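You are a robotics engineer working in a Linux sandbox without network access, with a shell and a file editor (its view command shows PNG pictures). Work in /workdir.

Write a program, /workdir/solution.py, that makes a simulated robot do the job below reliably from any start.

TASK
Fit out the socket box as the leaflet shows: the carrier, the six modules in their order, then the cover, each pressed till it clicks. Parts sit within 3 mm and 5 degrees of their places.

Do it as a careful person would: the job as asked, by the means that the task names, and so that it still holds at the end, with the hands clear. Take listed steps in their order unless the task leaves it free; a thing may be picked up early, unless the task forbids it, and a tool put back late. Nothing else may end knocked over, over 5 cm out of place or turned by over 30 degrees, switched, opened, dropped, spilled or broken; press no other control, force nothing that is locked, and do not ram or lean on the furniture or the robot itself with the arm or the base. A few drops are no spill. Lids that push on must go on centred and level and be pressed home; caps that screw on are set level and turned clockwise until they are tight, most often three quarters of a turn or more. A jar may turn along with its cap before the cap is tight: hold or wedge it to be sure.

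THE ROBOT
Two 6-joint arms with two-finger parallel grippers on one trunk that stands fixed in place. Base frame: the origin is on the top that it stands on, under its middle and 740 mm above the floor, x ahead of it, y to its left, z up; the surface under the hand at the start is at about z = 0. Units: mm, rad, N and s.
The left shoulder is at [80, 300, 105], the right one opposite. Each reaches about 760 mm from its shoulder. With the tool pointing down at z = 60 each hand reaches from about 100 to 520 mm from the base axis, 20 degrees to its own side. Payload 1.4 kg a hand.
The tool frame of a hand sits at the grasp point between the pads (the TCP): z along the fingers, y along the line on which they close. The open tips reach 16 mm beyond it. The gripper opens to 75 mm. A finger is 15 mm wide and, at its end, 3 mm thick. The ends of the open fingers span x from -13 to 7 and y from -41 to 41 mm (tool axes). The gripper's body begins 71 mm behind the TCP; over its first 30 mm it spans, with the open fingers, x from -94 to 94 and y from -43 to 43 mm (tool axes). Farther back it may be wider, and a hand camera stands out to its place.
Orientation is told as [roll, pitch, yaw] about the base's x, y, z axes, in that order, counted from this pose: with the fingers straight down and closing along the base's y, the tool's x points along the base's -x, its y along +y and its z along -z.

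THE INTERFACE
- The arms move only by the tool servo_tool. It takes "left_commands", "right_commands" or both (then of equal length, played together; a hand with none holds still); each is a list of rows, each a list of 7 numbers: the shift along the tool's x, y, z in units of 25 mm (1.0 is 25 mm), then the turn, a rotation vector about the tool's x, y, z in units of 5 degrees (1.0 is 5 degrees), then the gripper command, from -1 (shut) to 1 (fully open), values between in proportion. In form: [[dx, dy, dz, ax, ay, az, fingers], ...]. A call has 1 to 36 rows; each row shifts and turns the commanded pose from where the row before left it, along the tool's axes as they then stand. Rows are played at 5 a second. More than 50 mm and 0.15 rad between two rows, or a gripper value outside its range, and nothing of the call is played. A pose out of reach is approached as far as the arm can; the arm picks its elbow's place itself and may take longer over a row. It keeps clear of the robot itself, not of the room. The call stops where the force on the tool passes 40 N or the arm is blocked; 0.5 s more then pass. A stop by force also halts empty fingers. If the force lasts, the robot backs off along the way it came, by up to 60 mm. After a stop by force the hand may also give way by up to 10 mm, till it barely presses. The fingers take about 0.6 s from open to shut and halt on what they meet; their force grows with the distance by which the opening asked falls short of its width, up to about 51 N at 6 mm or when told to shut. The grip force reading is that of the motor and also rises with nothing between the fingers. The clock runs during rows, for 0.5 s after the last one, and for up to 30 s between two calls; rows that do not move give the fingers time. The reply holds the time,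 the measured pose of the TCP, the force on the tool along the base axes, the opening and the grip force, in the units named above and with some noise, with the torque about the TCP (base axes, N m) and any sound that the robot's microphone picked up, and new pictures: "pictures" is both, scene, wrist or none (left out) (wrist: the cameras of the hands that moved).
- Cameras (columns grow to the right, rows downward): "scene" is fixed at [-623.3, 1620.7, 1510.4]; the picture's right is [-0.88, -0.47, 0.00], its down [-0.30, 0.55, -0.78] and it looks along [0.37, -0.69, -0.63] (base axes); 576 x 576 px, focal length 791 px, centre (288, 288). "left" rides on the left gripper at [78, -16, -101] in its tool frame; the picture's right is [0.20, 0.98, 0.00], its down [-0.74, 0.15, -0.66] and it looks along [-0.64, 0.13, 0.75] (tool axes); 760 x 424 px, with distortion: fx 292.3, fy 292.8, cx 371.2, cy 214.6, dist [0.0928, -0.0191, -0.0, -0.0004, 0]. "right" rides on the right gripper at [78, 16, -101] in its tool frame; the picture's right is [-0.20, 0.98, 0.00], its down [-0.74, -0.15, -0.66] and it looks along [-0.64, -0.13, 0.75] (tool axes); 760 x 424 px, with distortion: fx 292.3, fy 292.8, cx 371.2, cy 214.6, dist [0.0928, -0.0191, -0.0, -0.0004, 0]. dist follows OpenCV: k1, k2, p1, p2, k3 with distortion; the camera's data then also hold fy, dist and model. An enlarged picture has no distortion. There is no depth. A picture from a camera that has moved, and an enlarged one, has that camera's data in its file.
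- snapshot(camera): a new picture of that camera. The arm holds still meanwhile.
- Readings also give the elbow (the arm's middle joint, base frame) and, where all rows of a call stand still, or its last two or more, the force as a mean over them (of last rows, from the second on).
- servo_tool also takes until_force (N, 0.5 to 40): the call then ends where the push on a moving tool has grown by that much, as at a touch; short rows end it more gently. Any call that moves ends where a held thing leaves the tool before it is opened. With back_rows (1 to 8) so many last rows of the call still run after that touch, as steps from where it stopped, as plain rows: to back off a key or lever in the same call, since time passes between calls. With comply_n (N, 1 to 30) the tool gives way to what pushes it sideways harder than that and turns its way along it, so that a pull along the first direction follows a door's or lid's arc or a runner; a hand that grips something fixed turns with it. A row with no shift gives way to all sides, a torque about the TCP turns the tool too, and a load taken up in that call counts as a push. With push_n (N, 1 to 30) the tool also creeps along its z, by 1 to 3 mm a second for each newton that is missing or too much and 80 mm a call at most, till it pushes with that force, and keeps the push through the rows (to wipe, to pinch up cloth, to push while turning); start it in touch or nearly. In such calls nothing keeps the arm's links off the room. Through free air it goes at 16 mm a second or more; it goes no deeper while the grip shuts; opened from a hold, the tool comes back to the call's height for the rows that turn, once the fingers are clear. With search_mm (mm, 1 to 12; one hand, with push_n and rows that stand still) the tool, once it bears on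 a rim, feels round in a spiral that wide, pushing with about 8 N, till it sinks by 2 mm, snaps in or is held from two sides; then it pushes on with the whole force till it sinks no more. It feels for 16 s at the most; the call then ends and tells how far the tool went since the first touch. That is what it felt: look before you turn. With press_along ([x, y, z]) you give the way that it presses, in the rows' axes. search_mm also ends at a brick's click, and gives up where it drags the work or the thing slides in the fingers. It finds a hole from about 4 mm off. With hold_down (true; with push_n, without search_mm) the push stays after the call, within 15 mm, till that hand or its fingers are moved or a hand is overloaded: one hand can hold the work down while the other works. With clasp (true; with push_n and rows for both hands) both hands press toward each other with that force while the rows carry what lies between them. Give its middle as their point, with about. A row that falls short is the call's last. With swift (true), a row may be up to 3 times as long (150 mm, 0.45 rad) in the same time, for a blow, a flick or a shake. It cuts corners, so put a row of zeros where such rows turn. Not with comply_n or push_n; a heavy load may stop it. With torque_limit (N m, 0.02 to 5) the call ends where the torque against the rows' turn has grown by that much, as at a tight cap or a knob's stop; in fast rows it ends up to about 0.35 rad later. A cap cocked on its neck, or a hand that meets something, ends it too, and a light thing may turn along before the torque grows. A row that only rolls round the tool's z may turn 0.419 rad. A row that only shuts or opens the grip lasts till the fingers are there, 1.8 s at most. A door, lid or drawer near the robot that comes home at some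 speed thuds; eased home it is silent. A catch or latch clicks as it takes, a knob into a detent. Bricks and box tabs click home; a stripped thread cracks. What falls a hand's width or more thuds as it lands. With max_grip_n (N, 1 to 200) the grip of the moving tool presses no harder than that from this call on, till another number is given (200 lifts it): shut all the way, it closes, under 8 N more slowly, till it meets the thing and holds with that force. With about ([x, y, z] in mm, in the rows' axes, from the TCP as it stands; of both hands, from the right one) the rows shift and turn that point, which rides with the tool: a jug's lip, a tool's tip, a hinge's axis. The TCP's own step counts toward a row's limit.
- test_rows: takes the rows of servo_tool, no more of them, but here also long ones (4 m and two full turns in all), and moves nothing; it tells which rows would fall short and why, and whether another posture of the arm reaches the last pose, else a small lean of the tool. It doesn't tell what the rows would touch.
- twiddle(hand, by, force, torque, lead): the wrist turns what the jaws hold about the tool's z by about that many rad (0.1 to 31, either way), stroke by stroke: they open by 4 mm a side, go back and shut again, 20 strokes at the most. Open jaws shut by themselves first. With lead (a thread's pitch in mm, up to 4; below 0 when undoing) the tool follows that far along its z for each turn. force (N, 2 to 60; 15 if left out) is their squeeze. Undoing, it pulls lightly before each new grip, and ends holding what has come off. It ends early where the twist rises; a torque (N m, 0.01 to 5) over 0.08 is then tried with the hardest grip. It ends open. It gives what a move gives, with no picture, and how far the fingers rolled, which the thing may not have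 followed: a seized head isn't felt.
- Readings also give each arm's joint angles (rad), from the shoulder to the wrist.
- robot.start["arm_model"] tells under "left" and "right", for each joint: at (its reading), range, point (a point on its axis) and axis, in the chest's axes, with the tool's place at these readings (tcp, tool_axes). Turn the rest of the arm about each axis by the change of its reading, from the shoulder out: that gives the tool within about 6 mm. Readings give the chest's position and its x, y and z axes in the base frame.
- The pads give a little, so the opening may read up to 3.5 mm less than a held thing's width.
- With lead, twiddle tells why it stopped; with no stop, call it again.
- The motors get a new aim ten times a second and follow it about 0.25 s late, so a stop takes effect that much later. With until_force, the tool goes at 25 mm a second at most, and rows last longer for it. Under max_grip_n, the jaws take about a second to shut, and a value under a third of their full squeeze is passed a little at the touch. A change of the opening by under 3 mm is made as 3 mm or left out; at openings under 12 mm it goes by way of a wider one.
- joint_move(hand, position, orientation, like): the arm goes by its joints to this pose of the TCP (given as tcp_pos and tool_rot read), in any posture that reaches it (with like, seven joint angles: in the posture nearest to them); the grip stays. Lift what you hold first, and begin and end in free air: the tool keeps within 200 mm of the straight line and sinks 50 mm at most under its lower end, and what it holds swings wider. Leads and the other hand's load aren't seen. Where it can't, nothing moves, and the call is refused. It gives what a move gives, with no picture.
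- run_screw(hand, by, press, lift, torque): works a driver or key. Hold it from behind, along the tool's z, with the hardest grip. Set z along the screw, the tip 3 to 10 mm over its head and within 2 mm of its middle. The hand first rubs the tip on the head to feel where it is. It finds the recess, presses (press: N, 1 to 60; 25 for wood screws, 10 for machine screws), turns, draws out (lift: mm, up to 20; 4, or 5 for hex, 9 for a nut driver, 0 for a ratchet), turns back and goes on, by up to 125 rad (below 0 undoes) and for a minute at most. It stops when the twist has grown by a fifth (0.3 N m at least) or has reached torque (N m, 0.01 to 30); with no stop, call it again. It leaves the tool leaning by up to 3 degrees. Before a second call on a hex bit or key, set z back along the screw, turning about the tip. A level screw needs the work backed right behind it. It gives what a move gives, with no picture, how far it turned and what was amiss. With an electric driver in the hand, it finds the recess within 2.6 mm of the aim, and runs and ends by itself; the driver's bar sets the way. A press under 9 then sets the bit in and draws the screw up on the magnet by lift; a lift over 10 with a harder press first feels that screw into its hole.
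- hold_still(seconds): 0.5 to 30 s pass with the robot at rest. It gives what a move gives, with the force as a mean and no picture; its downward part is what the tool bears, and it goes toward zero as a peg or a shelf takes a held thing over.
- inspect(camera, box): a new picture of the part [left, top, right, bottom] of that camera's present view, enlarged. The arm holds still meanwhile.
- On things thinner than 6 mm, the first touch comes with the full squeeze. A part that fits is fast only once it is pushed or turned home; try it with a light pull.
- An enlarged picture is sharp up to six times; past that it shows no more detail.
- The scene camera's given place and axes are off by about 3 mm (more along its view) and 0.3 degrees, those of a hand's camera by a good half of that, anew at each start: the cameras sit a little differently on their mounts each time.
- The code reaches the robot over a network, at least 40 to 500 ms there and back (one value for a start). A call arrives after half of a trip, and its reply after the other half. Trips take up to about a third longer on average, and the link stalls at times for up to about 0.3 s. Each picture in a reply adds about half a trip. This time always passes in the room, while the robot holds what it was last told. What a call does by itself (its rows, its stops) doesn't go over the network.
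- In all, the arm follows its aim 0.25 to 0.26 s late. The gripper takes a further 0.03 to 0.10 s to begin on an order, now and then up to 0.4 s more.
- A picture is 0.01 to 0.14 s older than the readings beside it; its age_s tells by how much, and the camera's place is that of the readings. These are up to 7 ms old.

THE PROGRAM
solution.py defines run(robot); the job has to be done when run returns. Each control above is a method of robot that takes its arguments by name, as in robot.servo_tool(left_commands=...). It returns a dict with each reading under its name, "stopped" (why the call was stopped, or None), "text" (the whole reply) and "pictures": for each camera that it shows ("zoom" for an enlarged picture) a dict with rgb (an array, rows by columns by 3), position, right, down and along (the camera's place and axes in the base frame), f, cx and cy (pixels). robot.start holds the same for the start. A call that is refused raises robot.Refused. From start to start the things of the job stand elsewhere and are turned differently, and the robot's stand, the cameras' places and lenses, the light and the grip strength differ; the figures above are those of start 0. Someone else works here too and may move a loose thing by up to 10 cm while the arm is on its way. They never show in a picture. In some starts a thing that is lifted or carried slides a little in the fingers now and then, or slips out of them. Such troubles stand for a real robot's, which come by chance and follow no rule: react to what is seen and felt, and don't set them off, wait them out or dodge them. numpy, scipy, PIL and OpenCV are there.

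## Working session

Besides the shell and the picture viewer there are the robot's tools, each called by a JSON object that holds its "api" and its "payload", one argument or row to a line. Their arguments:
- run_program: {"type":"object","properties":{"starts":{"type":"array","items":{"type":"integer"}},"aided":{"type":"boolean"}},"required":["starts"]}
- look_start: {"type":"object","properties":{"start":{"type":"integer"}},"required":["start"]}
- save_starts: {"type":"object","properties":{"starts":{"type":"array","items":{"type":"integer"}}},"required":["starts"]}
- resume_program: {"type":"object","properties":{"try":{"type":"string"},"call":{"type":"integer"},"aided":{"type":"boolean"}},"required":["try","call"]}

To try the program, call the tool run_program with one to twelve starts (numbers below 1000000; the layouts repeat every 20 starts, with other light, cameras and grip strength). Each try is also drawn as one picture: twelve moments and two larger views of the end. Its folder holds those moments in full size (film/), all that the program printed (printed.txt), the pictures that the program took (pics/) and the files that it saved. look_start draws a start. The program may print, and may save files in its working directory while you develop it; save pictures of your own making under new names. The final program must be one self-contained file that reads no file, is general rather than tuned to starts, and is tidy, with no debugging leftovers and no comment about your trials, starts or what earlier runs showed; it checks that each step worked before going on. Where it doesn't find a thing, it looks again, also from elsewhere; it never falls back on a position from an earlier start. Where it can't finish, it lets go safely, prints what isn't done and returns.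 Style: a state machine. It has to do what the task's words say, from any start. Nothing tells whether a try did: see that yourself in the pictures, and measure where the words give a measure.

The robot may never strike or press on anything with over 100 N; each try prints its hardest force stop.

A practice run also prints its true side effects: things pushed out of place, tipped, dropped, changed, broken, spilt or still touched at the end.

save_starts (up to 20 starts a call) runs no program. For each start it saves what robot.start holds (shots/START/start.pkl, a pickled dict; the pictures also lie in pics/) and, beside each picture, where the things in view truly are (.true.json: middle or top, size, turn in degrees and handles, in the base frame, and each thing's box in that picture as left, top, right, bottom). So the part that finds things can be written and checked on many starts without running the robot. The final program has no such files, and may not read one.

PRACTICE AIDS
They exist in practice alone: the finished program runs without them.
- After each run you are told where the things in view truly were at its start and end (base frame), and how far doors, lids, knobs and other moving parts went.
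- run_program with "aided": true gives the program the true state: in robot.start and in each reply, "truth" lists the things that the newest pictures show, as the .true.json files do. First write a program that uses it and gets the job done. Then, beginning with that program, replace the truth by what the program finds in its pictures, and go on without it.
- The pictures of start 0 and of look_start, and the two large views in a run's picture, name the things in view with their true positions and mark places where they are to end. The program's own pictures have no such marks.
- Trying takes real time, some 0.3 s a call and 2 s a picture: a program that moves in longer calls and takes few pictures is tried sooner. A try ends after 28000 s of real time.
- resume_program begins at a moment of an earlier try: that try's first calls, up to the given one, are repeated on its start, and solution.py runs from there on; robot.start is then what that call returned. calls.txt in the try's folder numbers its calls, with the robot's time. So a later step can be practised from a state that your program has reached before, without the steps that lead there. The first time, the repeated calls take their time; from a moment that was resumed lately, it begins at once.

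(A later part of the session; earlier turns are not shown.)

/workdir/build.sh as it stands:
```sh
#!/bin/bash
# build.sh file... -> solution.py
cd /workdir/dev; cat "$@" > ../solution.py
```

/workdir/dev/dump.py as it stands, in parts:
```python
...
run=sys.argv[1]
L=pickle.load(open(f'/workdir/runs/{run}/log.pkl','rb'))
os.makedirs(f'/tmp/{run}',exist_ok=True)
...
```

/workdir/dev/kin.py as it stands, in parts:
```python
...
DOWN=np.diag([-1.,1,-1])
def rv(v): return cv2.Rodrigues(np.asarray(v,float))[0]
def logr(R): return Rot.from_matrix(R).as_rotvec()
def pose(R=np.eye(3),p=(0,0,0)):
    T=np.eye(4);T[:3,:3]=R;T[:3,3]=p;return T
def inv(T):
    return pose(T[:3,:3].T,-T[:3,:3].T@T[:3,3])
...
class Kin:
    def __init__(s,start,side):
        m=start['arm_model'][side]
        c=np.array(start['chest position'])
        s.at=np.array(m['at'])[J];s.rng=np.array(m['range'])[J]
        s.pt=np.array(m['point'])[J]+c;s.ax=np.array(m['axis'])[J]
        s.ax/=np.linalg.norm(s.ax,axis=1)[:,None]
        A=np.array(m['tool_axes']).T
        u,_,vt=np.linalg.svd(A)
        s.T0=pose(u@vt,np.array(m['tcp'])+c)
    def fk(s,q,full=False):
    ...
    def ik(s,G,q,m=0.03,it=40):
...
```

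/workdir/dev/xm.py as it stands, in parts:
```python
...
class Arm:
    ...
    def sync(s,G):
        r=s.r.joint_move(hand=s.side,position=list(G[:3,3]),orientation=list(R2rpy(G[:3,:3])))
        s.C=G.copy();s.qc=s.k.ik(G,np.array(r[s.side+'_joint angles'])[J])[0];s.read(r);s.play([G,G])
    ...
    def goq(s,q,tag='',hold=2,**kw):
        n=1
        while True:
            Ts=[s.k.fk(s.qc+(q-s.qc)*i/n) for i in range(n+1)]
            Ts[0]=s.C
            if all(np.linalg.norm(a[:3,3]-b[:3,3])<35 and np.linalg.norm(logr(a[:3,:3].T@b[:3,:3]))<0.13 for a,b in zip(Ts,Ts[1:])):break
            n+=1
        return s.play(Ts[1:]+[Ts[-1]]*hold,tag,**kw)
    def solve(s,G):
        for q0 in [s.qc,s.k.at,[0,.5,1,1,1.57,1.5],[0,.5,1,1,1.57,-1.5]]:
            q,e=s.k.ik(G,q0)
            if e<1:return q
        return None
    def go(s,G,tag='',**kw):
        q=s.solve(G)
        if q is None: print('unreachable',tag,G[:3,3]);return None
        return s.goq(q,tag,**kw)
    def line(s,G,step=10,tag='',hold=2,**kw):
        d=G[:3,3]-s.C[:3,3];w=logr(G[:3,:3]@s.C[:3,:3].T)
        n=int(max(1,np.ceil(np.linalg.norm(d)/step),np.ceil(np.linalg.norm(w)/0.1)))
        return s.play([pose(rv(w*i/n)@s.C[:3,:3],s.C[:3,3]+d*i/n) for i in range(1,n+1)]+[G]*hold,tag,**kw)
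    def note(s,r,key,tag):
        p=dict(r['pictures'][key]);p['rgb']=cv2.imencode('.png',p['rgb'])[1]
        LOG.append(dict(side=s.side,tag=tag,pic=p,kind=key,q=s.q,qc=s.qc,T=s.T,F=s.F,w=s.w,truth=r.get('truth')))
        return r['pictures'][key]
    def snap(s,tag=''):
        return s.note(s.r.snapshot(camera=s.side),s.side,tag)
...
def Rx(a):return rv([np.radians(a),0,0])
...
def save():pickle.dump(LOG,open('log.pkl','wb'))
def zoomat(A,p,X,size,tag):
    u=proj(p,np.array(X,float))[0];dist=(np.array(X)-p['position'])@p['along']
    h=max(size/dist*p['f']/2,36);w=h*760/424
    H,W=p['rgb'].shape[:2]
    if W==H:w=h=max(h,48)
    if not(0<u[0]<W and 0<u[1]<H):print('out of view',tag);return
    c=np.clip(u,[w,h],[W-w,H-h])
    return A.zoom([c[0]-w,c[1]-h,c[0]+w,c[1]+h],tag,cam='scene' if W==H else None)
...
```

View /tmp/a.png

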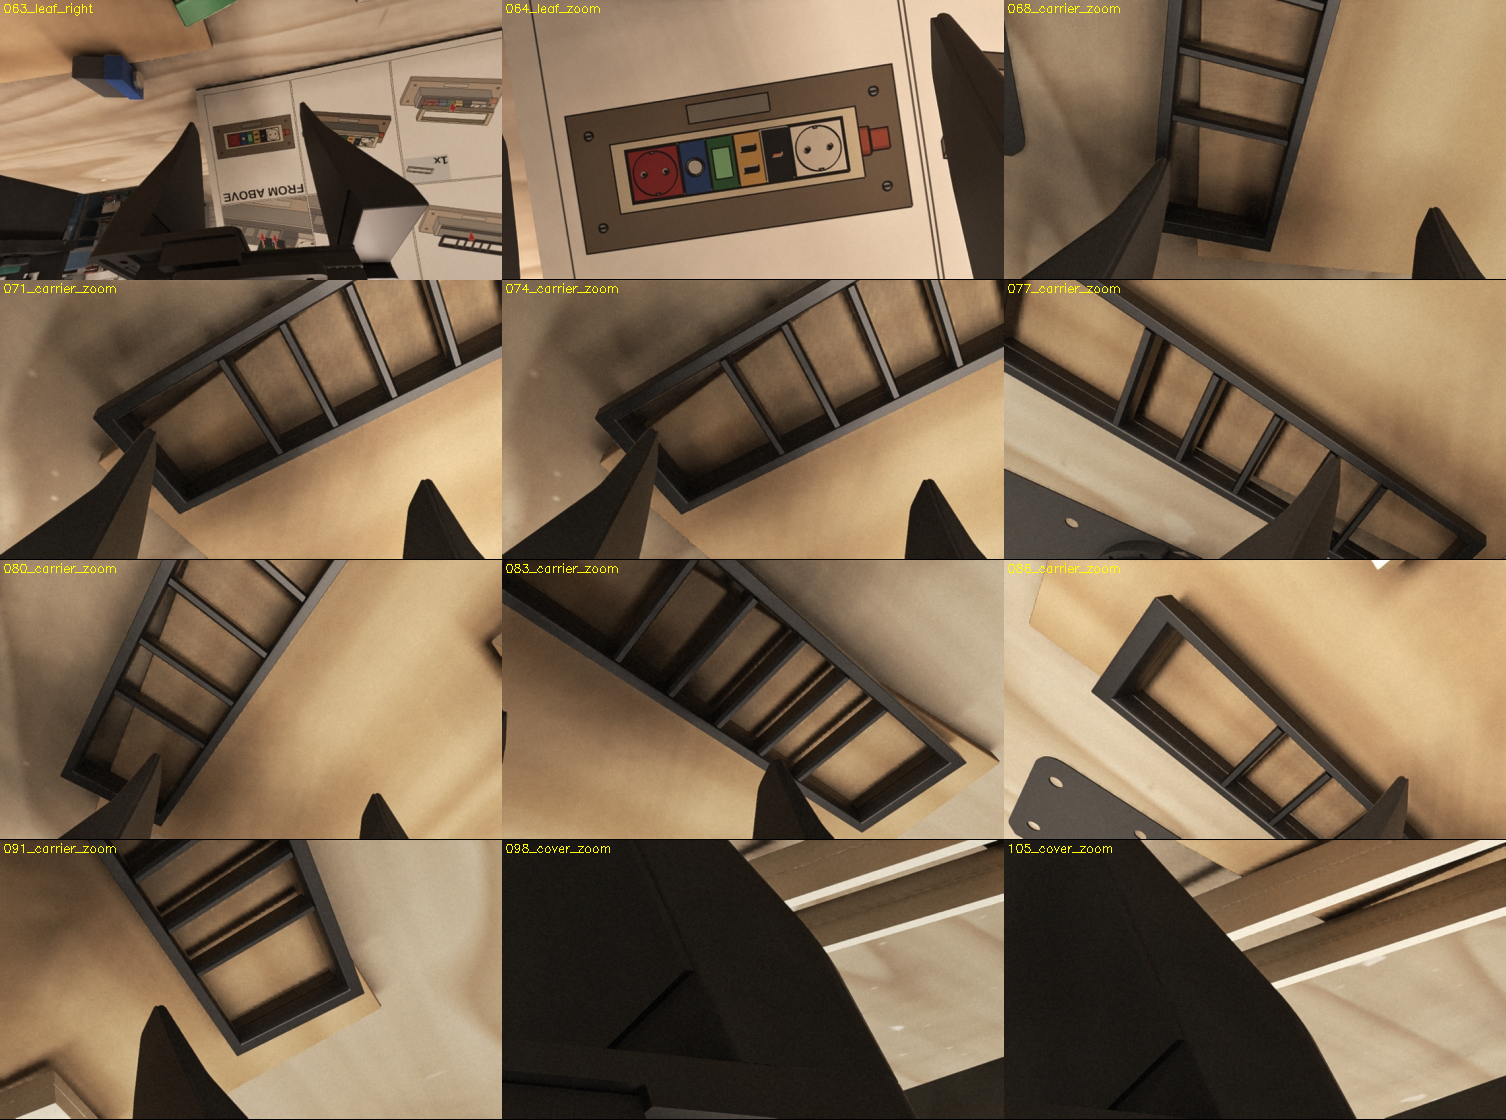

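View /tmp/b.png

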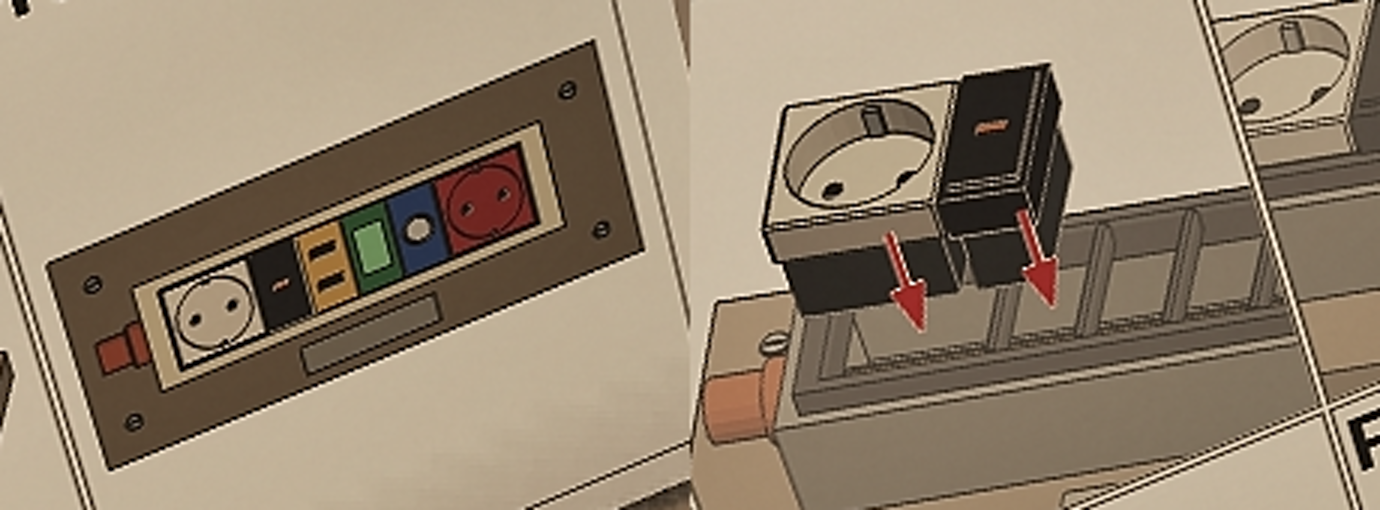

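```bash
cd /workdir; cat > dev/vis0.py <<'E'
import numpy as np,cv2,pickle
from kin import *
def apply(T,X): return X@T[:3,:3].T+T[:3,3]
def twist(x): return pose(rv(x[3:]),x[:3])
class Shape:
    def __init__(s): s.solids=[];s.lines=[]
    def solid(s,a,b,z0,z1,x=0,y=0,a0=None,b0=None):
        a0=a if a0 is None else a0;b0=b if b0 is None else b0
        ka=(a-a0)/(z1-z0);kb=(b-b0)/(z1-z0)
        s.solids.append([[1,0,-ka,x+a0-ka*z0],[-1,0,-ka,-x+a0-ka*z0],[0,1,-kb,y+b0-kb*z0],[0,-1,-kb,-y+b0-kb*z0],[0,0,1,z1],[0,0,-1,-z0]])
    def rect(s,a,b,z,x=0,y=0):
        c=[np.array([x+i*a,y+j*b,z]) for i,j in((1,1),(-1,1),(-1,-1),(1,-1))]
        s.lines+=[(c[i],c[i-1]) for i in range(4)];return c
    def posts(s,a,b,z0,z1,x=0,a0=None,b0=None):
        a0=a if a0 is None else a0;b0=b if b0 is None else b0
        s.lines+=[(np.array([x+i*a0,j*b0,z0]),np.array([x+i*a,j*b,z1])) for i in(1,-1) for j in(1,-1)]
    def block(s,a,b,z0,z1,x=0,foot=True):
        s.solid(a,b,z0,z1,x);s.rect(a,b,z1,x);s.posts(a,b,z0,z1,x)
        if foot:s.rect(a,b,z0,x)
    def ring(s,a,b,ai,bi,z0,z1):
        for k in(1,-1):
            s.solid(a,(b-bi)/2,z0,z1,0,k*(b+bi)/2);s.solid((a-ai)/2,b,z0,z1,k*(a+ai)/2)
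    def done(s,step=3,counts=None):
        P=[];D=[];I=[];s.counts=counts or [max(1,int(np.linalg.norm(b-a)/step)) for a,b in s.lines]
        for i,((a,b),n) in enumerate(zip(s.lines,s.counts)):
            P+=[a+(b-a)*(k+.5)/n for k in range(n)];D+=[(b-a)/np.linalg.norm(b-a)]*n;I+=[i]*n
        s.P=np.array(P);s.D=np.array(D);s.I=np.array(I);s.H=np.array(s.solids,float);return s
def hidden(H,P,eye,gap=0.25):
    d=eye-P;d/=np.linalg.norm(d,axis=1)[:,None]
    N=H[:,:,:3];num=(H[:,:,3]-0.02)[None]-np.einsum('sfk,nk->nsf',N,P);den=np.einsum('sfk,nk->nsf',N,d)
    den=np.where(np.abs(den)<1e-9,1e-9,den);t=num/den
    lo=np.where(den<0,t,-1e9).max(2);hi=np.where(den>0,t,1e9).min(2)
    return (hi>np.maximum(lo,0)+gap).any(1)
class View:
    def __init__(s,p):
        s.rgb=p['rgb'] if p['rgb'].ndim==3 else cv2.imdecode(p['rgb'],1)
        s.f=np.array([p['f'],p.get('fy',p['f'])]);s.c=np.array([p['cx'],p['cy']])-.5;s.k=p.get('dist',[0,0])
        u,_,vt=np.linalg.svd(np.c_[p['right'],p['down'],p['along']])
        s.T=pose(u@vt,p['position'])
        s.img=cv2.GaussianBlur(np.log(s.rgb.astype(np.float32)+20),(0,0),0.8);s.mask=None
    def pix(s,X):
        x=X[...,:2]/np.maximum(X[...,2:],1);r=np.minimum((x*x).sum(-1,keepdims=True),3)
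        return s.c+s.f*x*(1+s.k[0]*r+s.k[1]*r*r)
    def ray(s,u):
        x0=(np.asarray(u,float)-s.c)/s.f;x=x0
        for _ in range(8):
            r=(x*x).sum(-1,keepdims=True);x=x0/(1+s.k[0]*r+s.k[1]*r*r)
        return np.concatenate([x,np.ones_like(x[...,:1])],-1)
def edges(v,m,X,sig):
    """X: object in camera. sig px"""
    P=apply(X,m.P);u=v.pix(P);h,w=v.img.shape[:2]
    ok=(P[:,2]>20)&(u[:,0]>3)&(u[:,0]<w-4)&(u[:,1]>3)&(u[:,1]<h-4)
    if v.mask is not None: ok[ok]=~v.mask[u[ok,1].astype(int),u[ok,0].astype(int)]
    ok[ok]=~hidden(m.H,m.P[ok],inv(X)[:3,3])
    i=np.nonzero(ok)[0];u=u[i]
    t=v.pix(apply(X,m.P[i]+m.D[i]))-u;tl=np.linalg.norm(t,axis=1)[:,None];n=np.c_[-t[:,1],t[:,0]]/tl
    R=int(2.5*sig+2);S=np.arange(-R,R+1.)
    G=u[:,None,None]+S[None,:,None,None]*n[:,None,None]+np.linspace(-1.2,1.2,5)[None,None,:,None]*t[:,None,None]
    G=G.reshape(len(i),-1,2).astype(np.float32)
    pr=cv2.remap(v.img,G,None,cv2.INTER_LINEAR,borderMode=cv2.BORDER_REPLICATE).reshape(len(i),len(S),5,3).mean(2)
    g=np.linalg.norm(pr[:,2:]-pr[:,:-2],axis=2)/2;S=S[1:-1]
    pk=np.zeros_like(g,bool);pk[:,1:-1]=(g[:,1:-1]>=g[:,2:])&(g[:,1:-1]>g[:,:-2])
    st=g/(g+0.05)*(g>0.008)
    sc=np.where(pk,st*np.exp(-S**2/(2*sig**2)),0);j=np.clip(sc.argmax(1),1,len(S)-2);r=np.arange(len(i))
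    a,b,c=g[r,j-1],g[r,j],g[r,j+1];d=S[j]+np.clip(0.5*(a-c)/np.minimum(a-2*b+c,-1e-6),-.5,.5)
    return i,u+d[:,None]*n,n,np.where(sc[r,j]>0,st[r,j],0),d
def fit(v,m,X,sigs,prior=(30,30,30,.2,.2,.2)):
    X0=X.copy();ctr=m.P.mean(0)
    for sig in sigs:
        i,tg,n,w,d=edges(v,m,X,sig)
        for it in range(3):
            f=lambda X:((v.pix(apply(X,m.P[i]))-tg)*n).sum(1)
            r=f(X);Jm=np.array([(f(X@twist(np.eye(6)[k]*e))-r)/e for k,e in enumerate([.01]*3+[1e-4]*3)]).T
            ww=w/(1+(r/(0.5*sig))**2)/(0.5*sig)**2*.3
            D=inv(X0)@X;e0=np.r_[D[:3,3],logr(D[:3,:3])];Pm=1/np.array(prior)**2
            X=X@twist(-np.linalg.solve(Jm.T@(Jm*ww[:,None])+np.diag(Pm),Jm.T@(ww*r)+Pm*e0))
    i,tg,n,w,d=edges(v,m,X,sigs[-1])
    return X,float((w*np.exp(-d**2/(2*sigs[-1]**2))).mean())
def draw(v,m,X,sc=1,im=None,col=(0,255,0)):
    if im is None: im=cv2.resize(v.rgb[:,:,::-1],None,fx=sc,fy=sc,interpolation=cv2.INTER_CUBIC)
    ok=~hidden(m.H,m.P,inv(X)[:3,3])
    for p,d in zip(m.P[ok],m.D[ok]):
        P=apply(X,np.array([p-d*.7,p+d*.7]))
        if P[0,2]<20:continue
        a,b=(v.pix(P)+.5)*sc-.5
        cv2.line(im,tuple((a*16).astype(int)),tuple((b*16).astype(int)),col,1,cv2.LINE_AA,4)
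    return im
def load(run): return [e for e in pickle.load(open(f'/workdir/runs/{run}/log.pkl','rb')) if 'pic' in e]
def loadpng(f):
    import json
    p=json.load(open(f[:-4]+'.json'));p['rgb']=cv2.imread(f)[:,:,::-1].copy();return View(p)
def Rz(a):return rv([0,0,np.radians(a)])
def Ry(a):return rv([0,np.radians(a),0])
np.set_printoptions(precision=2,suppress=True,linewidth=170)
def grid(ims,cols):
    h=max(i.shape[0] for i in ims);w=max(i.shape[1] for i in ims);m=np.zeros((-(-len(ims)//cols)*h,cols*w,3),np.uint8)
    for k,i in enumerate(ims):m[k//cols*h:k//cols*h+i.shape[0],k%cols*w:k%cols*w+i.shape[1]]=i
    return m
E
cat > /tmp/t.py <<'E'
import sys;sys.path.insert(0,'/workdir/dev')
from vis0 import *
v=loadpng('/workdir/runs/004_start15/pics/006_zoom.png')
B=pose(Rz(176),[227,11,0])
def hit(u,z):
    r=v.T[:3,:3]@v.ray(u);return apply(inv(B),v.T[:3,3]+r*(z-v.T[2,3])/r[2])
for z,us in[(58,[(153,132),(250,101),(376,431),(276,469),(165,143),(247,117),(360,423),(281,449)]),(16,[(95,118),(281,56),(446,480),(252,553),(133,133),(258,89),(404,465),(271,516),(160,269),(186,262),(225,373),(199,382)])]:
    for u in us:print(z,hit(u,z))
v=loadpng('/workdir/runs/004_start15/pics/008_zoom.png')
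B=pose(Rz(86),[183,283,0])
for u in [(478,141),(526,293),(463,157),(501,287),(330,210),(321,214),(368,335),(259,237),(251,240),(185,265),(178,268),(113,292),(106,295)]:print(hit(u,23))
E
python3 /tmp/t.py
```

```text
58 [-99.59 -25.66  58.  ]
58 [-96.98  33.19  58.  ]
58 [109.18  31.23  58.  ]
58 [108.66 -27.33  58.  ]
58 [-90.73 -21.42  58.  ]
58 [-88.38  28.17  58.  ]
58 [101.84  24.63  58.  ]
58 [ 99.4  -20.94  58.  ]
16 [-135.82  -55.03   16.  ]
16 [-132.36   63.5    16.  ]
16 [143.07  60.66  16.  ]
16 [141.18 -56.1   16.  ]
16 [-118.43  -36.8    16.  ]
16 [-117.41   43.02   16.  ]
16 [126.46  41.57  16.  ]
16 [125.79 -39.    16.  ]
16 [-32.85 -49.67  16.  ]
16 [-31.28 -34.    16.  ]
16 [ 39.37 -35.24  16.  ]
16 [ 38.85 -51.01  16.  ]
[-101.87  -18.45   23.  ]
[-101.19   31.86   23.  ]
[-95.93 -15.39  23.  ]
[-94.53  27.28  23.  ]
[-52.13 -14.8   23.  ]
[-49.14 -14.64  23.  ]
[-51.7   26.22  23.  ]
[-29.03 -14.87  23.  ]
[-26.44 -14.89  23.  ]
[ -5.09 -14.98  23.  ]
[ -2.8  -14.89  23.  ]
[ 18.07 -15.17  23.  ]
[ 20.35 -15.07  23.  ]
```

```bash
cd /workdir; cat > dev/bund.py <<'E'
from vis0 import *
def bundle(make,D,free,obs,sigs):
    """obs: list of [view,X]"""
    D=dict(D)
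    for sig in sigs:
        m=make(D).done();ms=[]
        for k in free:
            ms.append(make({**D,k:D[k]+.01}).done(counts=m.counts))
        n=len(free);A=np.eye(n)*0.3;b=np.zeros(n);tot=[]
        keep=[]
        for o in obs:
            v,X=o
            s=sig*max(1,(v.f[0]/X[2,3]/2)**.5)
            X,sc=fit(v,m,X,[s,s]);o[1]=X;tot.append(sc)
            i,tg,nn,w,d=edges(v,m,X,s)
            f=lambda X,m:((v.pix(apply(X,m.P[i]))-tg)*nn).sum(1)
            r=f(X,m);Jp=np.array([(f(X@twist(np.eye(6)[k]*e),m)-r)/e for k,e in enumerate([.01]*3+[1e-4]*3)]).T
            Jd=np.array([(f(X,mm)-r)/.01 for mm in ms]).T
            ww=np.sqrt(w/(1+(r/(.7*s))**2))/s
            Jp*=ww[:,None];Jd*=ww[:,None];r=r*ww
            Q,_=np.linalg.qr(Jp);Jd-=Q@(Q.T@Jd);r=r-Q@(Q.T@r)
            A+=Jd.T@Jd;b+=Jd.T@r
        dx=-np.linalg.solve(A,b)
        for k,x in zip(free,dx):D[k]+=x
    sd=np.sqrt(np.diag(np.linalg.inv(A)))
    print(' '.join(f'{k}={D[k]:.2f}({e:.2f})' for k,e in zip(free,sd)),'scores',np.array(tot))
    return D
def multi(v,m,X,sigs,n=12,sp=6,sr=.04,seed=0):
    rng=np.random.default_rng(seed);best=None
    for k in range(n):
        X1=X@twist(rng.normal(size=6)*([sp]*3+[sr]*3)*(k>0))
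        r=fit(v,m,X1,sigs)
        if best is None or r[1]>best[1]:best=r
    return best
def fingermask(v,side):
    h,w=v.rgb.shape[:2]
    if v.f[0]<300:
        pl=np.array([(130,424),(130,375),(225,255),(285,178),(305,178),(318,335),(385,335),(385,365),(485,365),(445,150),(468,148),(560,225),(655,305),(610,424)])
        if side=='left':pl=np.c_[745-pl[:,0],pl[:,1]]
        m=np.zeros((h,w),np.uint8);cv2.fillPoly(m,[pl],1);v.mask=m>0
    return v
def boxm(D):
    s=Shape();s.block(140,60,0,D['zb'],foot=False)
    s.ring(D['a'],D['b'],D['ai'],D['bi'],D['zb'],58)
    s.rect(D['a'],D['b'],58);s.rect(D['ai'],D['bi'],58);s.rect(D['a'],D['b'],D['zb']);s.posts(D['a'],D['b'],D['zb'],58)
    for y in(D['y1'],D['y2'],-D['y1'],-D['y2']):s.lines.append((np.array([-D['ai'],y,D['zr']]),np.array([D['ai'],y,D['zr']])))
    s.rect(D['la'],D['lb'],D['zb'],0,D['ly'])
    return s
E
cat > /tmp/t.py <<'E'
import sys;sys.path.insert(0,'/workdir/dev')
from bund import *
D=dict(zb=14,a=104,b=29,ai=95,bi=23.5,y1=2.5,y2=5.5,zr=26,la=35,lb=8,ly=-46)
B=pose(Rz(176),[227,11,0]);m=boxm(D).done()
v=loadpng('/workdir/runs/004_start15/pics/006_zoom.png')
obs=[[v,multi(v,m,inv(v.T)@B,[8,5,3,2])[0]]];E=[None]
for e in load('006_start15')+[e for e in load('007_start15') if e['tag']=='box']:
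    v=fingermask(View(e['pic']),e['side'])
    if e['kind']=='zoom':X=fit(v,m,obs[-1][1],[4,3,2])[0]
    else:X,s=multi(v,m,inv(v.T)@B,[8,5,3,2,1.5])
    obs.append([v,X]);E.append(e)
D=bundle(boxm,D,list(D),obs,[3,3,2,2,1.5,1.5,1,1,1]);m=boxm(D).done()
out=[]
for (v,X),e in zip(obs,E):
    Tc=B@inv(X)
    if e is None: print(Tc[:3,3]-v.T[:3,3],np.degrees(logr(Tc[:3,:3]@v.T[:3,:3].T)));continue
    Tt=Tc@inv(v.T)@e['T']
    print(e['side'],e['kind'],e['q'],'tcp err',Tt[:3,3]-e['T'][:3,3],'rot',np.degrees(logr(Tc[:3,:3]@v.T[:3,:3].T)))
    out.append(dict(side=e['side'],q=e['q'],qc=e['qc'],T=e['T'],cam=v.T,X=X))
pickle.dump(out,open('/tmp/boxfits.pkl','wb'))
cv2.imwrite('/tmp/a.png',grid([draw(obs[i][0],m,obs[i][1]) for i in(1,6,17,-1)],2))
E
time python3 /tmp/t.py
```

```text
zb=12.82(0.07) a=104.03(0.06) b=29.00(0.02) ai=94.71(0.06) bi=23.77(0.02) y1=2.23(0.03) y2=5.52(0.02) zr=26.08(0.06) la=34.07(0.14) lb=8.52(0.06) ly=-45.52(0.06) scores [0.65 0.47 0.41 0.46 0.48 0.39 0.48 0.53 0.35 0.53 0.42 0.56 0.56 0.54 0.64 0.56 0.57 0.65 0.49 0.49 0.58 0.55 0.54 0.5  0.47 0.37 0.39 0.45 0.44]
[ 43.97 -35.05  22.88] [1.87 2.24 0.43]
left left [ 0.79  0.15  1.59  1.41  1.56 -0.24] tcp err [ -0.33   9.6  -10.74] rot [-2.56 -4.36 -0.26]
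left left [ 0.83  0.15  1.62  1.39  1.55 -0.27] tcp err [ -1.36   9.14 -15.08] rot [-2.27 -3.28  1.2 ]
left left [ 0.77  0.1   1.59  1.44  1.59 -0.22] tcp err [-1.54 10.81 -9.42] rot [-1.95 -3.93 -0.77]
left left [ 0.4  -0.12  1.93  1.12  1.11  0.43] tcp err [ 10.74  17.23 -14.38] rot [-4.52 -0.96 -1.85]
left left [ 0.83  0.15  1.65  1.34  1.56 -0.9 ] tcp err [10.28 15.99 -5.04] rot [-2.15 -1.58 -0.72]
left left [0.93 0.14 1.65 1.38 1.56 0.57] tcp err [ 3.81 18.83  2.98] rot [-3.34 -1.69 -2.65]
left left [ 1.03 -0.    1.78  1.36  1.58  1.03] tcp err [-0.99  2.37  2.23] rot [ 3.29 -1.24 -2.27]
left left [ 0.48 -0.03  1.6   1.35  1.13 -1.02] tcp err [ 29.    15.37 -60.51] rot [-17.67   3.09  -6.02]
left left [ 1.06  0.23  1.6   1.33  1.56 -1.19] tcp err [5.57 7.03 0.62] rot [ 1.36 -2.77 -2.44]
left left [1.01 0.39 1.37 1.37 1.56 0.29] tcp err [16.54  3.59 -7.12] rot [ 1.39  0.66 -2.19]
right right [ 0.83  0.17  1.54  1.42  1.56 -0.2 ] tcp err [ -9.23  -5.64 -10.4 ] rot [ 3.84  0.49 -1.79]
right right [ 0.81  0.17  1.55  1.46  1.54 -0.18] tcp err [ -8.75  -4.08 -11.16] rot [ 3.74  0.48 -1.28]
right right [ 0.81  0.21  1.5   1.41  1.54 -0.24] tcp err [-11.41  -6.25  -9.51] rot [ 3.83  0.24 -1.66]
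right right [ 0.47 -0.09  1.91  1.08  1.12  0.51] tcp err [-12.26   3.54  17.85] rot [-4.6  -1.12 -1.53]
right right [ 0.87  0.21  1.57  1.35  1.56 -0.85] tcp err [ -1.79  -3.42 -15.55] rot [ 4.79  1.97 -0.55]
right right [0.97 0.21 1.57 1.39 1.58 0.61] tcp err [ -4.77  -8.63 -10.77] rot [ 1.05  0.18 -0.87]
right right [1.07 0.06 1.71 1.38 1.58 1.06] tcp err [-0.34 -2.95 -4.31] rot [-2.68  2.26 -0.37]
right right [ 0.56  0.    1.57  1.32  1.15 -0.94] tcp err [-29.83 -22.77  -6.13] rot [ 6.12 -2.43 -4.82]
right right [ 1.1   0.3   1.5   1.33  1.56 -1.16] tcp err [ -0.5   -2.82 -10.9 ] rot [-0.96  2.91 -0.26]
right right [1.04 0.47 1.26 1.4  1.58 0.32] tcp err [ 2.59 -2.98 -9.22] rot [-2.38  2.54 -0.01]
right right [0.83 0.61 1.06 1.47 1.56 0.47] tcp err [-7.34 -3.02 -5.84] rot [-0.66 -3.45 -0.83]
right zoom [0.83 0.61 1.06 1.47 1.56 0.47] tcp err [-5.95 -3.12 -8.8 ] rot [-0.2  -3.98 -0.98]
right right [ 1.22  0.45  1.33  1.38  1.56 -0.68] tcp err [ -4.45  -5.21 -10.02] rot [-2.01  0.33 -1.18]
right zoom [ 1.22  0.45  1.33  1.38  1.56 -0.68] tcp err [ -0.54  -5.16 -11.  ] rot [-2.02  3.19 -0.2 ]
right right [ 1.1   0.5   1.23  1.41  1.57 -0.48] tcp err [-21.01  -4.64  -8.31] rot [ 1.6  -6.78 -3.46]
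right zoom [ 1.1   0.5   1.23  1.41  1.57 -0.48] tcp err [-12.58  -5.71  -8.45] rot [ 2.32 -2.69 -1.8 ]
right right [ 0.93  0.62  1.03  1.48  1.57 -0.13] tcp err [ 5.74  3.17 -7.17] rot [-2.08  0.37 -1.29]
right zoom [ 0.93  0.62  1.03  1.48  1.57 -0.13] tcp err [ 5.79  3.38 -8.45] rot [-2.07  0.12 -1.56]
real	0m20.608s
user	0m19.636s
sys	0m0.533s
```

View /tmp/a.png

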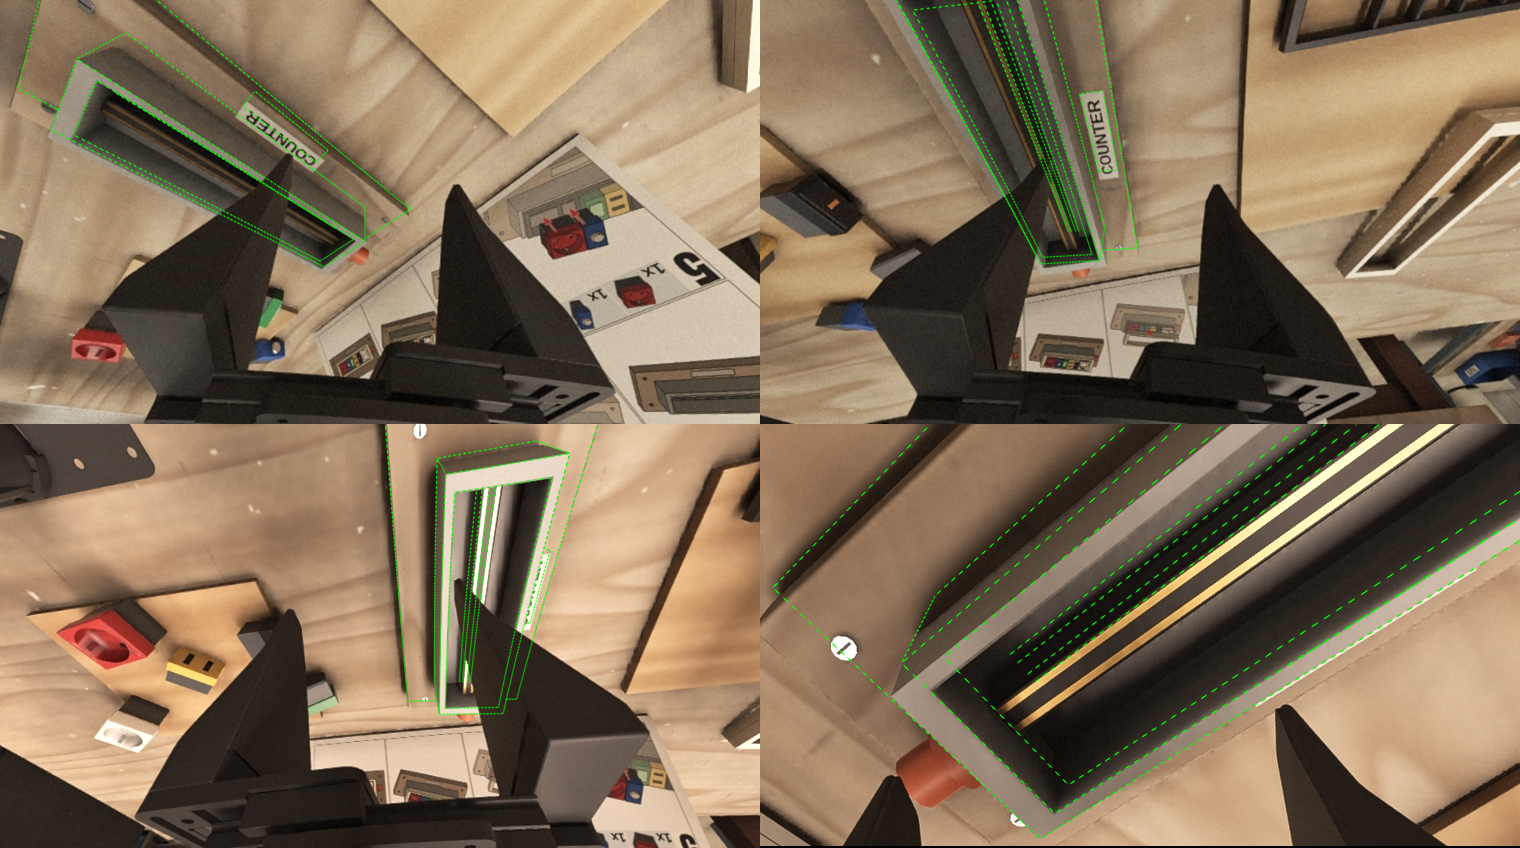

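```bash
cd /workdir; cat > dev/e4.py <<'E'
def park(A):
    s=1 if A.side=='left' else -1
    A.go(pose(Rz(s*75)@DOWN,[60+45,s*(300+170),165]))
def safe(A,q,T):
    Tt,P,Ax=A.k.fk(q,True)
    pts=np.vstack([Tt[:3,3]+np.array([[0,0,10],[78,0,-101],[0,50,-80],[0,-50,-80],[0,0,-150]])@Tt[:3,:3].T,P[4]-Ax[4]*0,P[3]])
    rad=np.array([25,30,35,35,45,70,50])
    lx=T['socket strip leaflet']['centre'][0]-110
    return np.all((pts[:,0]+rad<lx+0.5*pts[:,2])|(pts[:,2]-rad>280)) and np.all(pts[:,2]-rad>65) and np.all(np.hypot(pts[:,0],pts[:,1])>rad+70)
def run(robot):
    L=Arm(robot,'left');R=Arm(robot,'right')
    T={t['name']:t for t in robot.start['truth']}
    rng=np.random.default_rng(int(T['socket box']['centre'][0]))
    for A in(L,R):
        A.snap('open')
        G=A.T.copy();G[:3,3]=G[:3,3]*[.85,1,1]+[0,0,20];A.sync(G);A.grip=-1;park(A)
    p=L.note(robot.snapshot(camera='scene'),'scene','wide')
    for n,sz in[('socket box',330),('carrier frame',240),('cover frame',250),('socket module board',340),('socket strip leaflet',500)]:
        zoomat(L,p,T[n]['centre'],sz,n.split()[-1] if 'socket' in n else n.split()[0])
    B=np.array(T['socket box']['centre'])
    for A,s in((L,1),(R,-1)):
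        for r,angs in((130,(60,20,-20,-55)),(260,(-45,-15,15,45))):
            for a in angs:
                G=pose(Rz(s*a)@DOWN,np.array([60,s*300,150 if r<200 else 162])+Rz(s*a)@[r,0,0])
                if A.go(G,'survey'):A.snap('survey')
        n=0
        for k in range(3000):
            yaw=rng.uniform(-180,180);Rr=Rx(rng.uniform(-25,25))@Ry(rng.uniform(-25,15))@Rz(yaw)@DOWN
            lean=np.radians(rng.uniform(18,28));d=Rr@np.array([-np.sin(lean),rng.uniform(-.3,.3),np.cos(lean)])
            G=pose(Rr,B+[0,0,20]-d*rng.uniform(170,300)-Rr@[78,-s*16,-101])
            if np.hypot(G[0,3]-60,G[1,3]-s*300)>480:continue
            q,e=A.k.ik(G,A.k.at,it=25)
            if e>1 or not all(safe(A,A.qc+(q-A.qc)*t,T) for t in np.linspace(0.1,1,10)):continue
            A.goq(q,'cal');A.snap('cal');n+=1
            if n==9:break
        park(A)
    save()
E
./build.sh kin.py xm.py e4.py
```

```text
(no output)
```

{"api": "run_program", "payload": {
  "starts": [0,1,2,6,7,9,11,12,13,19],
  "aided": true
}}

```text
start 0: the simulator could not run this start; take another

start 1: the simulator could not run this start; take another

start 2: the simulator could not run this start; take another

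start 6: the program ran to its end; ended at 116 s after 84 calls; force stops 0; side effects: none; picture: runs/008_start6/film.png
truly, at the start (base frame, mm): socket box middle [286.0, 192.0, 29.0], turned -10.0 degrees; carrier frame middle [239.0, 449.0, 16.0], turned 3.0 degrees; white power socket middle [380.0, -140.0, 28.0], turned -90.0 degrees; black rocker module middle [423.0, -66.0, 20.0], turned 99.0 degrees; yellow charger module middle [294.0, -187.0, 18.0], turned -105.0 degrees; green pilot light middle [359.0, -11.0, 20.0], turned -70.0 degrees; blue dimmer module middle [368.0, 51.0, 15.0], turned 90.0 degrees; red power socket middle [311.0, -75.0, 28.0], turned -69.0 degrees; cover frame middle [250.0, 609.0, 19.0], turned 112.0 degrees; socket strip leaflet middle [574.0, 159.0, 133.0], turned -87.0 degrees; socket module board middle [330.0, -70.0, 5.0], turned -90.0 degrees; socket cover board middle [325.0, 543.0, 5.0], turned -85.0 degrees
truly, at the end (base frame, mm): socket box middle [286.0, 192.0, 29.0], turned -10.0 degrees; carrier frame middle [239.0, 449.0, 16.0], turned 3.0 degrees; white power socket middle [380.0, -140.0, 28.0], turned -90.0 degrees; black rocker module middle [423.0, -66.0, 20.0], turned 99.0 degrees; yellow charger module middle [294.0, -187.0, 18.0], turned -105.0 degrees; green pilot light middle [359.0, -11.0, 20.0], turned -70.0 degrees; blue dimmer module middle [368.0, 51.0, 15.0], turned 90.0 degrees; red power socket middle [311.0, -75.0, 28.0], turned -69.0 degrees; cover frame middle [250.0, 609.0, 19.0], turned 112.0 degrees; socket cover board middle [325.0, 543.0, 5.0], turned -85.0 degrees

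start 7: the simulator could not run this start; take another

start 9: the simulator could not run this start; take another

start 11: the simulator could not run this start; take another

start 12: the program ran to its end; ended at 128 s after 84 calls; force stops 0; side effects: none; picture: runs/008_start12/film.png
truly, at the start (base frame, mm): socket box middle [294.0, 161.0, 29.0], turned -175.0 degrees; carrier frame middle [219.0, 474.0, 14.0], turned 97.0 degrees; white power socket middle [449.0, -149.0, 25.0], turned -177.0 degrees; black rocker module middle [328.0, 32.0, 20.0], turned -120.0 degrees; yellow charger module middle [267.0, -188.0, 18.0], turned -82.0 degrees; green pilot light middle [426.0, -26.0, 20.0], turned -129.0 degrees; blue dimmer module middle [259.0, -122.0, 20.0], turned -118.0 degrees; red power socket middle [288.0, -68.0, 28.0], turned -92.0 degrees; cover frame middle [391.0, 621.0, 19.0], turned -43.0 degrees; socket strip leaflet middle [571.0, 262.0, 133.0], turned -88.0 degrees; socket module board middle [338.0, -73.0, 5.0], turned -92.0 degrees; socket cover board middle [321.0, 543.0, 5.0], turned -86.0 degrees
truly, at the end (base frame, mm): socket box middle [294.0, 161.0, 29.0], turned -175.0 degrees; carrier frame middle [219.0, 474.0, 14.0], turned 97.0 degrees; white power socket middle [449.0, -149.0, 25.0], turned -177.0 degrees; black rocker module middle [328.0, 32.0, 20.0], turned -120.0 degrees; yellow charger module middle [267.0, -188.0, 18.0], turned -82.0 degrees; green pilot light middle [426.0, -26.0, 20.0], turned -129.0 degrees; blue dimmer module middle [259.0, -122.0, 20.0], turned -118.0 degrees; red power socket middle [288.0, -68.0, 28.0], turned -92.0 degrees; cover frame middle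 [391.0, 621.0, 19.0], turned -43.0 degrees; socket cover board middle [321.0, 543.0, 5.0], turned -86.0 degrees

start 13: the program ran to its end; ended at 154 s after 84 calls; force stops 0; side effects: none; picture: runs/008_start13/film.png
truly, at the start (base frame, mm): socket box middle [257.0, 17.0, 29.0], turned -143.0 degrees; carrier frame middle [286.0, 380.0, 16.0], turned -103.0 degrees; white power socket middle [406.0, -174.0, 28.0], turned 47.0 degrees; black rocker module middle [248.0, -217.0, 20.0], turned -145.0 degrees; yellow charger module middle [376.0, -333.0, 20.0], turned 142.0 degrees; green pilot light middle [383.0, -250.0, 20.0], turned 39.0 degrees; blue dimmer module middle [452.0, -250.0, 16.0], turned 2.0 degrees; red power socket middle [279.0, -290.0, 28.0], turned 73.0 degrees; cover frame middle [416.0, 378.0, 19.0], turned -77.0 degrees; socket module board middle [336.0, -270.0, 5.0], turned -88.0 degrees; socket cover board middle [315.0, 319.0, 5.0], turned -93.0 degrees; socket strip leaflet middle [578.0, 11.0, 133.0], turned -88.0 degrees
truly, at the end (base frame, mm): socket box middle [257.0, 17.0, 29.0], turned -143.0 degrees; carrier frame middle [286.0, 380.0, 16.0], turned -103.0 degrees; white power socket middle [406.0, -174.0, 28.0], turned 47.0 degrees; black rocker module middle [248.0, -217.0, 20.0], turned -145.0 degrees; yellow charger module middle [376.0, -333.0, 20.0], turned 142.0 degrees; green pilot light middle [383.0, -250.0, 20.0], turned 39.0 degrees; blue dimmer module middle [452.0, -250.0, 16.0], turned 2.0 degrees; red power socket middle [279.0, -290.0, 28.0], turned 73.0 degrees; cover frame middle [416.0, 378.0, 19.0], turned -77.0 degrees; socket cover board middle [315.0, 319.0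, 5.0], turned -93.0 degrees; socket module board middle [336.0, -270.0, 5.0], turned -88.0 degrees

start 19: the simulator could not run this start; take another
```

```bash
cd /workdir; ls runs; for d in runs/008_*; do echo $d $(ls $d) $(ls $d/pics 2>/dev/null| wc -l); tail -n 2 $d/printed.txt $d/calls.txt 2>/dev/null; done; df -h . | tail -1; du -sh runs; free -m
```

```text
002_start1
003_start15
004_start15
005_start15
006_start15
007_start15
008_start0
008_start1
008_start11
008_start12
008_start13
008_start19
008_start2
008_start6
008_start7
008_start9
runs/008_start0 pics printed.txt solution.py 40
==> runs/008_start0/printed.txt <==
runs/008_start1 pics printed.txt solution.py 84
==> runs/008_start1/printed.txt <==
runs/008_start11 pics printed.txt solution.py 52
==> runs/008_start11/printed.txt <==
runs/008_start12 calls.txt film film.png log.pkl pics printed.txt solution.py 90
==> runs/008_start12/printed.txt <==

==> runs/008_start12/calls.txt <==
83 119.7 s snapshot
84 127.7 s servo_tool
runs/008_start13 calls.txt film film.png log.pkl pics printed.txt solution.py 90
==> runs/008_start13/printed.txt <==

==> runs/008_start13/calls.txt <==
83 147.5 s snapshot
84 153.4 s servo_tool
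runs/008_start19 pics printed.txt solution.py 88
==> runs/008_start19/printed.txt <==
runs/008_start2 pics printed.txt solution.py 50
==> runs/008_start2/printed.txt <==
runs/008_start6 calls.txt film film.png log.pkl pics printed.txt solution.py 90
==> runs/008_start6/printed.txt <==

==> runs/008_start6/calls.txt <==
83 108.3 s snapshot
84 115.7 s servo_tool
runs/008_start7 pics printed.txt solution.py 40
==> runs/008_start7/printed.txt <==
runs/008_start9 pics printed.txt solution.py 74
==> runs/008_start9/printed.txt <==
/dev/vda        252G  1.9G   80G   3% /
336M	runs
               total        used        free      shared  buff/cache   available
Mem:            3984         345        3507          13         352        3639
Swap:              0           0           0
```

```bash
cd /workdir; for d in runs/008_*; do echo $d; ls -l --time-style=full-iso $d/pics | awk '{print $6,substr($7,1,8),$9}' | grep png | sed -n '1p;$p' | tr '\n' ' '; ls $d/pics | grep png | tail -4 | tr '\n' ' ';  ls -l --time-style=full-iso $d | awk '{print $6,substr($7,1,8),$9}' | tr '\n' ';'; echo; done; ps aux | head -30; ls /tmp
```

```text
runs/008_start0
1970-01-01 00:00:00 000_left.png 1970-01-01 00:00:00 039_left.png 031_left.png 034_left.png 036_left.png 039_left.png   ;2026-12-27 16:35:04 pics;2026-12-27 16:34:34 printed.txt;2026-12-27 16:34:33 solution.py;
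runs/008_start1
1970-01-01 00:00:00 000_left.png 1970-01-01 00:00:00 097_right.png 089_right.png 091_right.png 094_right.png 097_right.png   ;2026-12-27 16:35:57 pics;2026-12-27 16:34:49 printed.txt;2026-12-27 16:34:48 solution.py;
runs/008_start11
1970-01-01 00:00:00 000_left.png 1970-01-01 00:00:00 055_left.png 047_left.png 049_left.png 052_left.png 055_left.png   ;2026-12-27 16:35:20 pics;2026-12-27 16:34:34 printed.txt;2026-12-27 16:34:34 solution.py;
runs/008_start12
1970-01-01 00:00:00 000_left.png 1970-01-01 00:00:00 101_right.png 094_right.png 096_right.png 099_right.png 101_right.png   ;1970-01-01 00:00:00 calls.txt;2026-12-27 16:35:39 film;1970-01-01 00:00:00 film.png;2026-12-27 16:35:35 log.pkl;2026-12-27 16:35:32 pics;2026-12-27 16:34:19 printed.txt;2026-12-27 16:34:19 solution.py;
runs/008_start13
1970-01-01 00:00:00 000_left.png 1970-01-01 00:00:00 105_right.png 097_right.png 100_right.png 102_right.png 105_right.png   ;1970-01-01 00:00:00 calls.txt;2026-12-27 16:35:46 film;1970-01-01 00:00:00 film.png;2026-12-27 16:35:41 log.pkl;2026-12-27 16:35:39 pics;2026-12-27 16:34:19 printed.txt;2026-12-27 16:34:19 solution.py;
runs/008_start19
1970-01-01 00:00:00 000_left.png 1970-01-01 00:00:00 101_right.png 094_right.png 096_right.png 098_right.png 101_right.png   ;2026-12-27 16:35:34 pics;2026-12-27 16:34:19 printed.txt;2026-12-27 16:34:18 solution.py;
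runs/008_start2
1970-01-01 00:00:00 000_left.png 1970-01-01 00:00:00 051_left.png 043_left.png 046_left.png 048_left.png 051_left.png   ;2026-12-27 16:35:11 pics;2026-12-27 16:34:34 printed.txt;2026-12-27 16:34:34 solution.py;
runs/008_start6
1970-01-01 00:00:00 000_left.png 1970-01-01 00:00:00 099_right.png 092_right.png 094_right.png 097_right.png 099_right.png   ;1970-01-01 00:00:00 calls.txt;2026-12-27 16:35:58 film;1970-01-01 00:00:00 film.png;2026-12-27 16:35:53 log.pkl;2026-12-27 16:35:51 pics;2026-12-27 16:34:47 printed.txt;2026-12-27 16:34:47 solution.py;
runs/008_start7
1970-01-01 00:00:00 000_left.png 1970-01-01 00:00:00 038_left.png 030_left.png 033_left.png 035_left.png 038_left.png   ;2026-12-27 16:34:46 pics;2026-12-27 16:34:19 printed.txt;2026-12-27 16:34:19 solution.py;
runs/008_start9
1970-01-01 00:00:00 000_left.png 1970-01-01 00:00:00 084_right.png 076_right.png 078_right.png 081_right.png 084_right.png   ;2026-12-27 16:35:37 pics;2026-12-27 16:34:33 printed.txt;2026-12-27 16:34:33 solution.py;
USER       PID %CPU %MEM    VSZ   RSS TTY      STAT START   TIME COMMAND
root         1  0.2  0.3  64960 12892 ?        S<Ll Dec27   1:24 /process_api --firecracker-init --addr 0.0.0.0:2024 --max-ws-buffer-size 32768 --block-local-connections --log-vsock-port 5002 --control-vsock-port 5001 --listen-vsock-port 2024 --tcp-readiness-only --auth-required
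root         2  0.0  0.0      0     0 ?        S    Dec27   0:00 [kthreadd]
root         3  0.0  0.0      0     0 ?        S    Dec27   0:00 [pool_workqueue_release]
root         4  0.0  0.0      0     0 ?        I<   Dec27   0:00 [kworker/R-rcu_gp]
root         5  0.0  0.0      0     0 ?        I<   Dec27   0:00 [kworker/R-sync_wq]
root         6  0.0  0.0      0     0 ?        I<   Dec27   0:00 [kworker/R-kvfree_rcu_reclaim]
root         7  0.0  0.0      0     0 ?        I<   Dec27   0:00 [kworker/R-slub_flushwq]
root         8  0.0  0.0      0     0 ?        I<   Dec27   0:00 [kworker/R-netns]
root        10  0.0  0.0      0     0 ?        I<   Dec27   0:00 [kworker/0:0H-kblockd]
root        11  0.0  0.0      0     0 ?        I    Dec27   0:00 [kworker/0:1-cgroup_pidlist_destroy]
root        13  0.0  0.0      0     0 ?        I<   Dec27   0:00 [kworker/R-mm_percpu_wq]
root        14  0.0  0.0      0     0 ?        S    Dec27   0:00 [ksoftirqd/0]
root        15  0.0  0.0      0     0 ?        I    Dec27   0:00 [rcu_preempt]
root        16  0.0  0.0      0     0 ?        S    Dec27   0:00 [rcu_exp_par_gp_kthread_worker/0]
root        17  0.0  0.0      0     0 ?        S    Dec27   0:00 [rcu_exp_gp_kthread_worker]
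root        18  0.0  0.0      0     0 ?        S    Dec27   0:00 [migration/0]
root        19  0.0  0.0      0     0 ?        I<   Dec27   0:00 [kworker/R-vmap_drain]
root        20  0.0  0.0      0     0 ?        I<   Dec27   0:00 [kworker/R-vmap_drain_helpers]
root        21  0.0  0.0      0     0 ?        S    Dec27   0:00 [cpuhp/0]
root        22  0.0  0.0      0     0 ?        S    Dec27   0:00 [cpuhp/1]
root        23  0.0  0.0      0     0 ?        S    Dec27   0:00 [migration/1]
root        24  0.0  0.0      0     0 ?        S    Dec27   0:00 [ksoftirqd/1]
root        26  0.0  0.0      0     0 ?        I<   Dec27   0:00 [kworker/1:0H-kblockd]
root        27  0.0  0.0      0     0 ?        S    Dec27   0:00 [kdevtmpfs]
root        28  0.0  0.0      0     0 ?        I<   Dec27   0:00 [kworker/R-inet_frag_wq]
root        29  0.0  0.0      0     0 ?        I    Dec27   0:00 [rcu_tasks_kthread]
root        30  0.0  0.0      0     0 ?        I    Dec27   0:00 [rcu_tasks_rude_kthread]
root        31  0.0  0.0      0     0 ?        I<   Dec27   0:00 [kworker/R-cgroup_pidlist_destroy]
root        32  0.0  0.0      0     0 ?        S    Dec27   0:00 [kauditd]
007_start15
a.png
b.png
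bash_jobs.1000
bash_tool_ad54f4d7-3c2c-4b84-9192-5aba8457abd7
boxfits.pkl
m0.png
m1.png
m2.png
m3.png
m4.png
t.py
```

```bash
cd /workdir; cat > /tmp/mock.py <<'E'
import sys,pickle,json,faulthandler,runpy,numpy as np,os
faulthandler.dump_traceback_later(25,exit=True)
s=int(sys.argv[1]);os.chdir('/tmp')
st=pickle.load(open(f'/workdir/shots/{s}/start.pkl','rb'));st['truth']=json.load(open(f'/workdir/shots/{s}/pics/000_scene.true.json'))['things']
class R:
    start=st;n=0
    def __getattr__(self,k):
        def f(**kw):
            R.n+=1;d=dict(st);d['pictures']={**st['pictures'],'zoom':st['pictures']['scene']};return d
        return f
runpy.run_path('/workdir/runs/008_start7/solution.py')['run'](R());print(s,'finished',R.n)
E
for s in 7 13; do timeout 40 python3 /tmp/mock.py $s 2>&1 | grep -v "^  File \"<\|numpy\|scipy" | head -8; done
```

```text
Timeout (0:00:25)!
Thread 0x00007fd32249f780 (most recent call first):
  File "/workdir/runs/008_start7/solution.py", line 7 in pose
  File "/workdir/runs/008_start7/solution.py", line 28 in fk
  File "/workdir/runs/008_start7/solution.py", line 73 in goq
  File "/workdir/runs/008_start7/solution.py", line 86 in go
  File "/workdir/runs/008_start7/solution.py", line 124 in park
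  File "/workdir/runs/008_start7/solution.py", line 157 in run
13 finished 84
```

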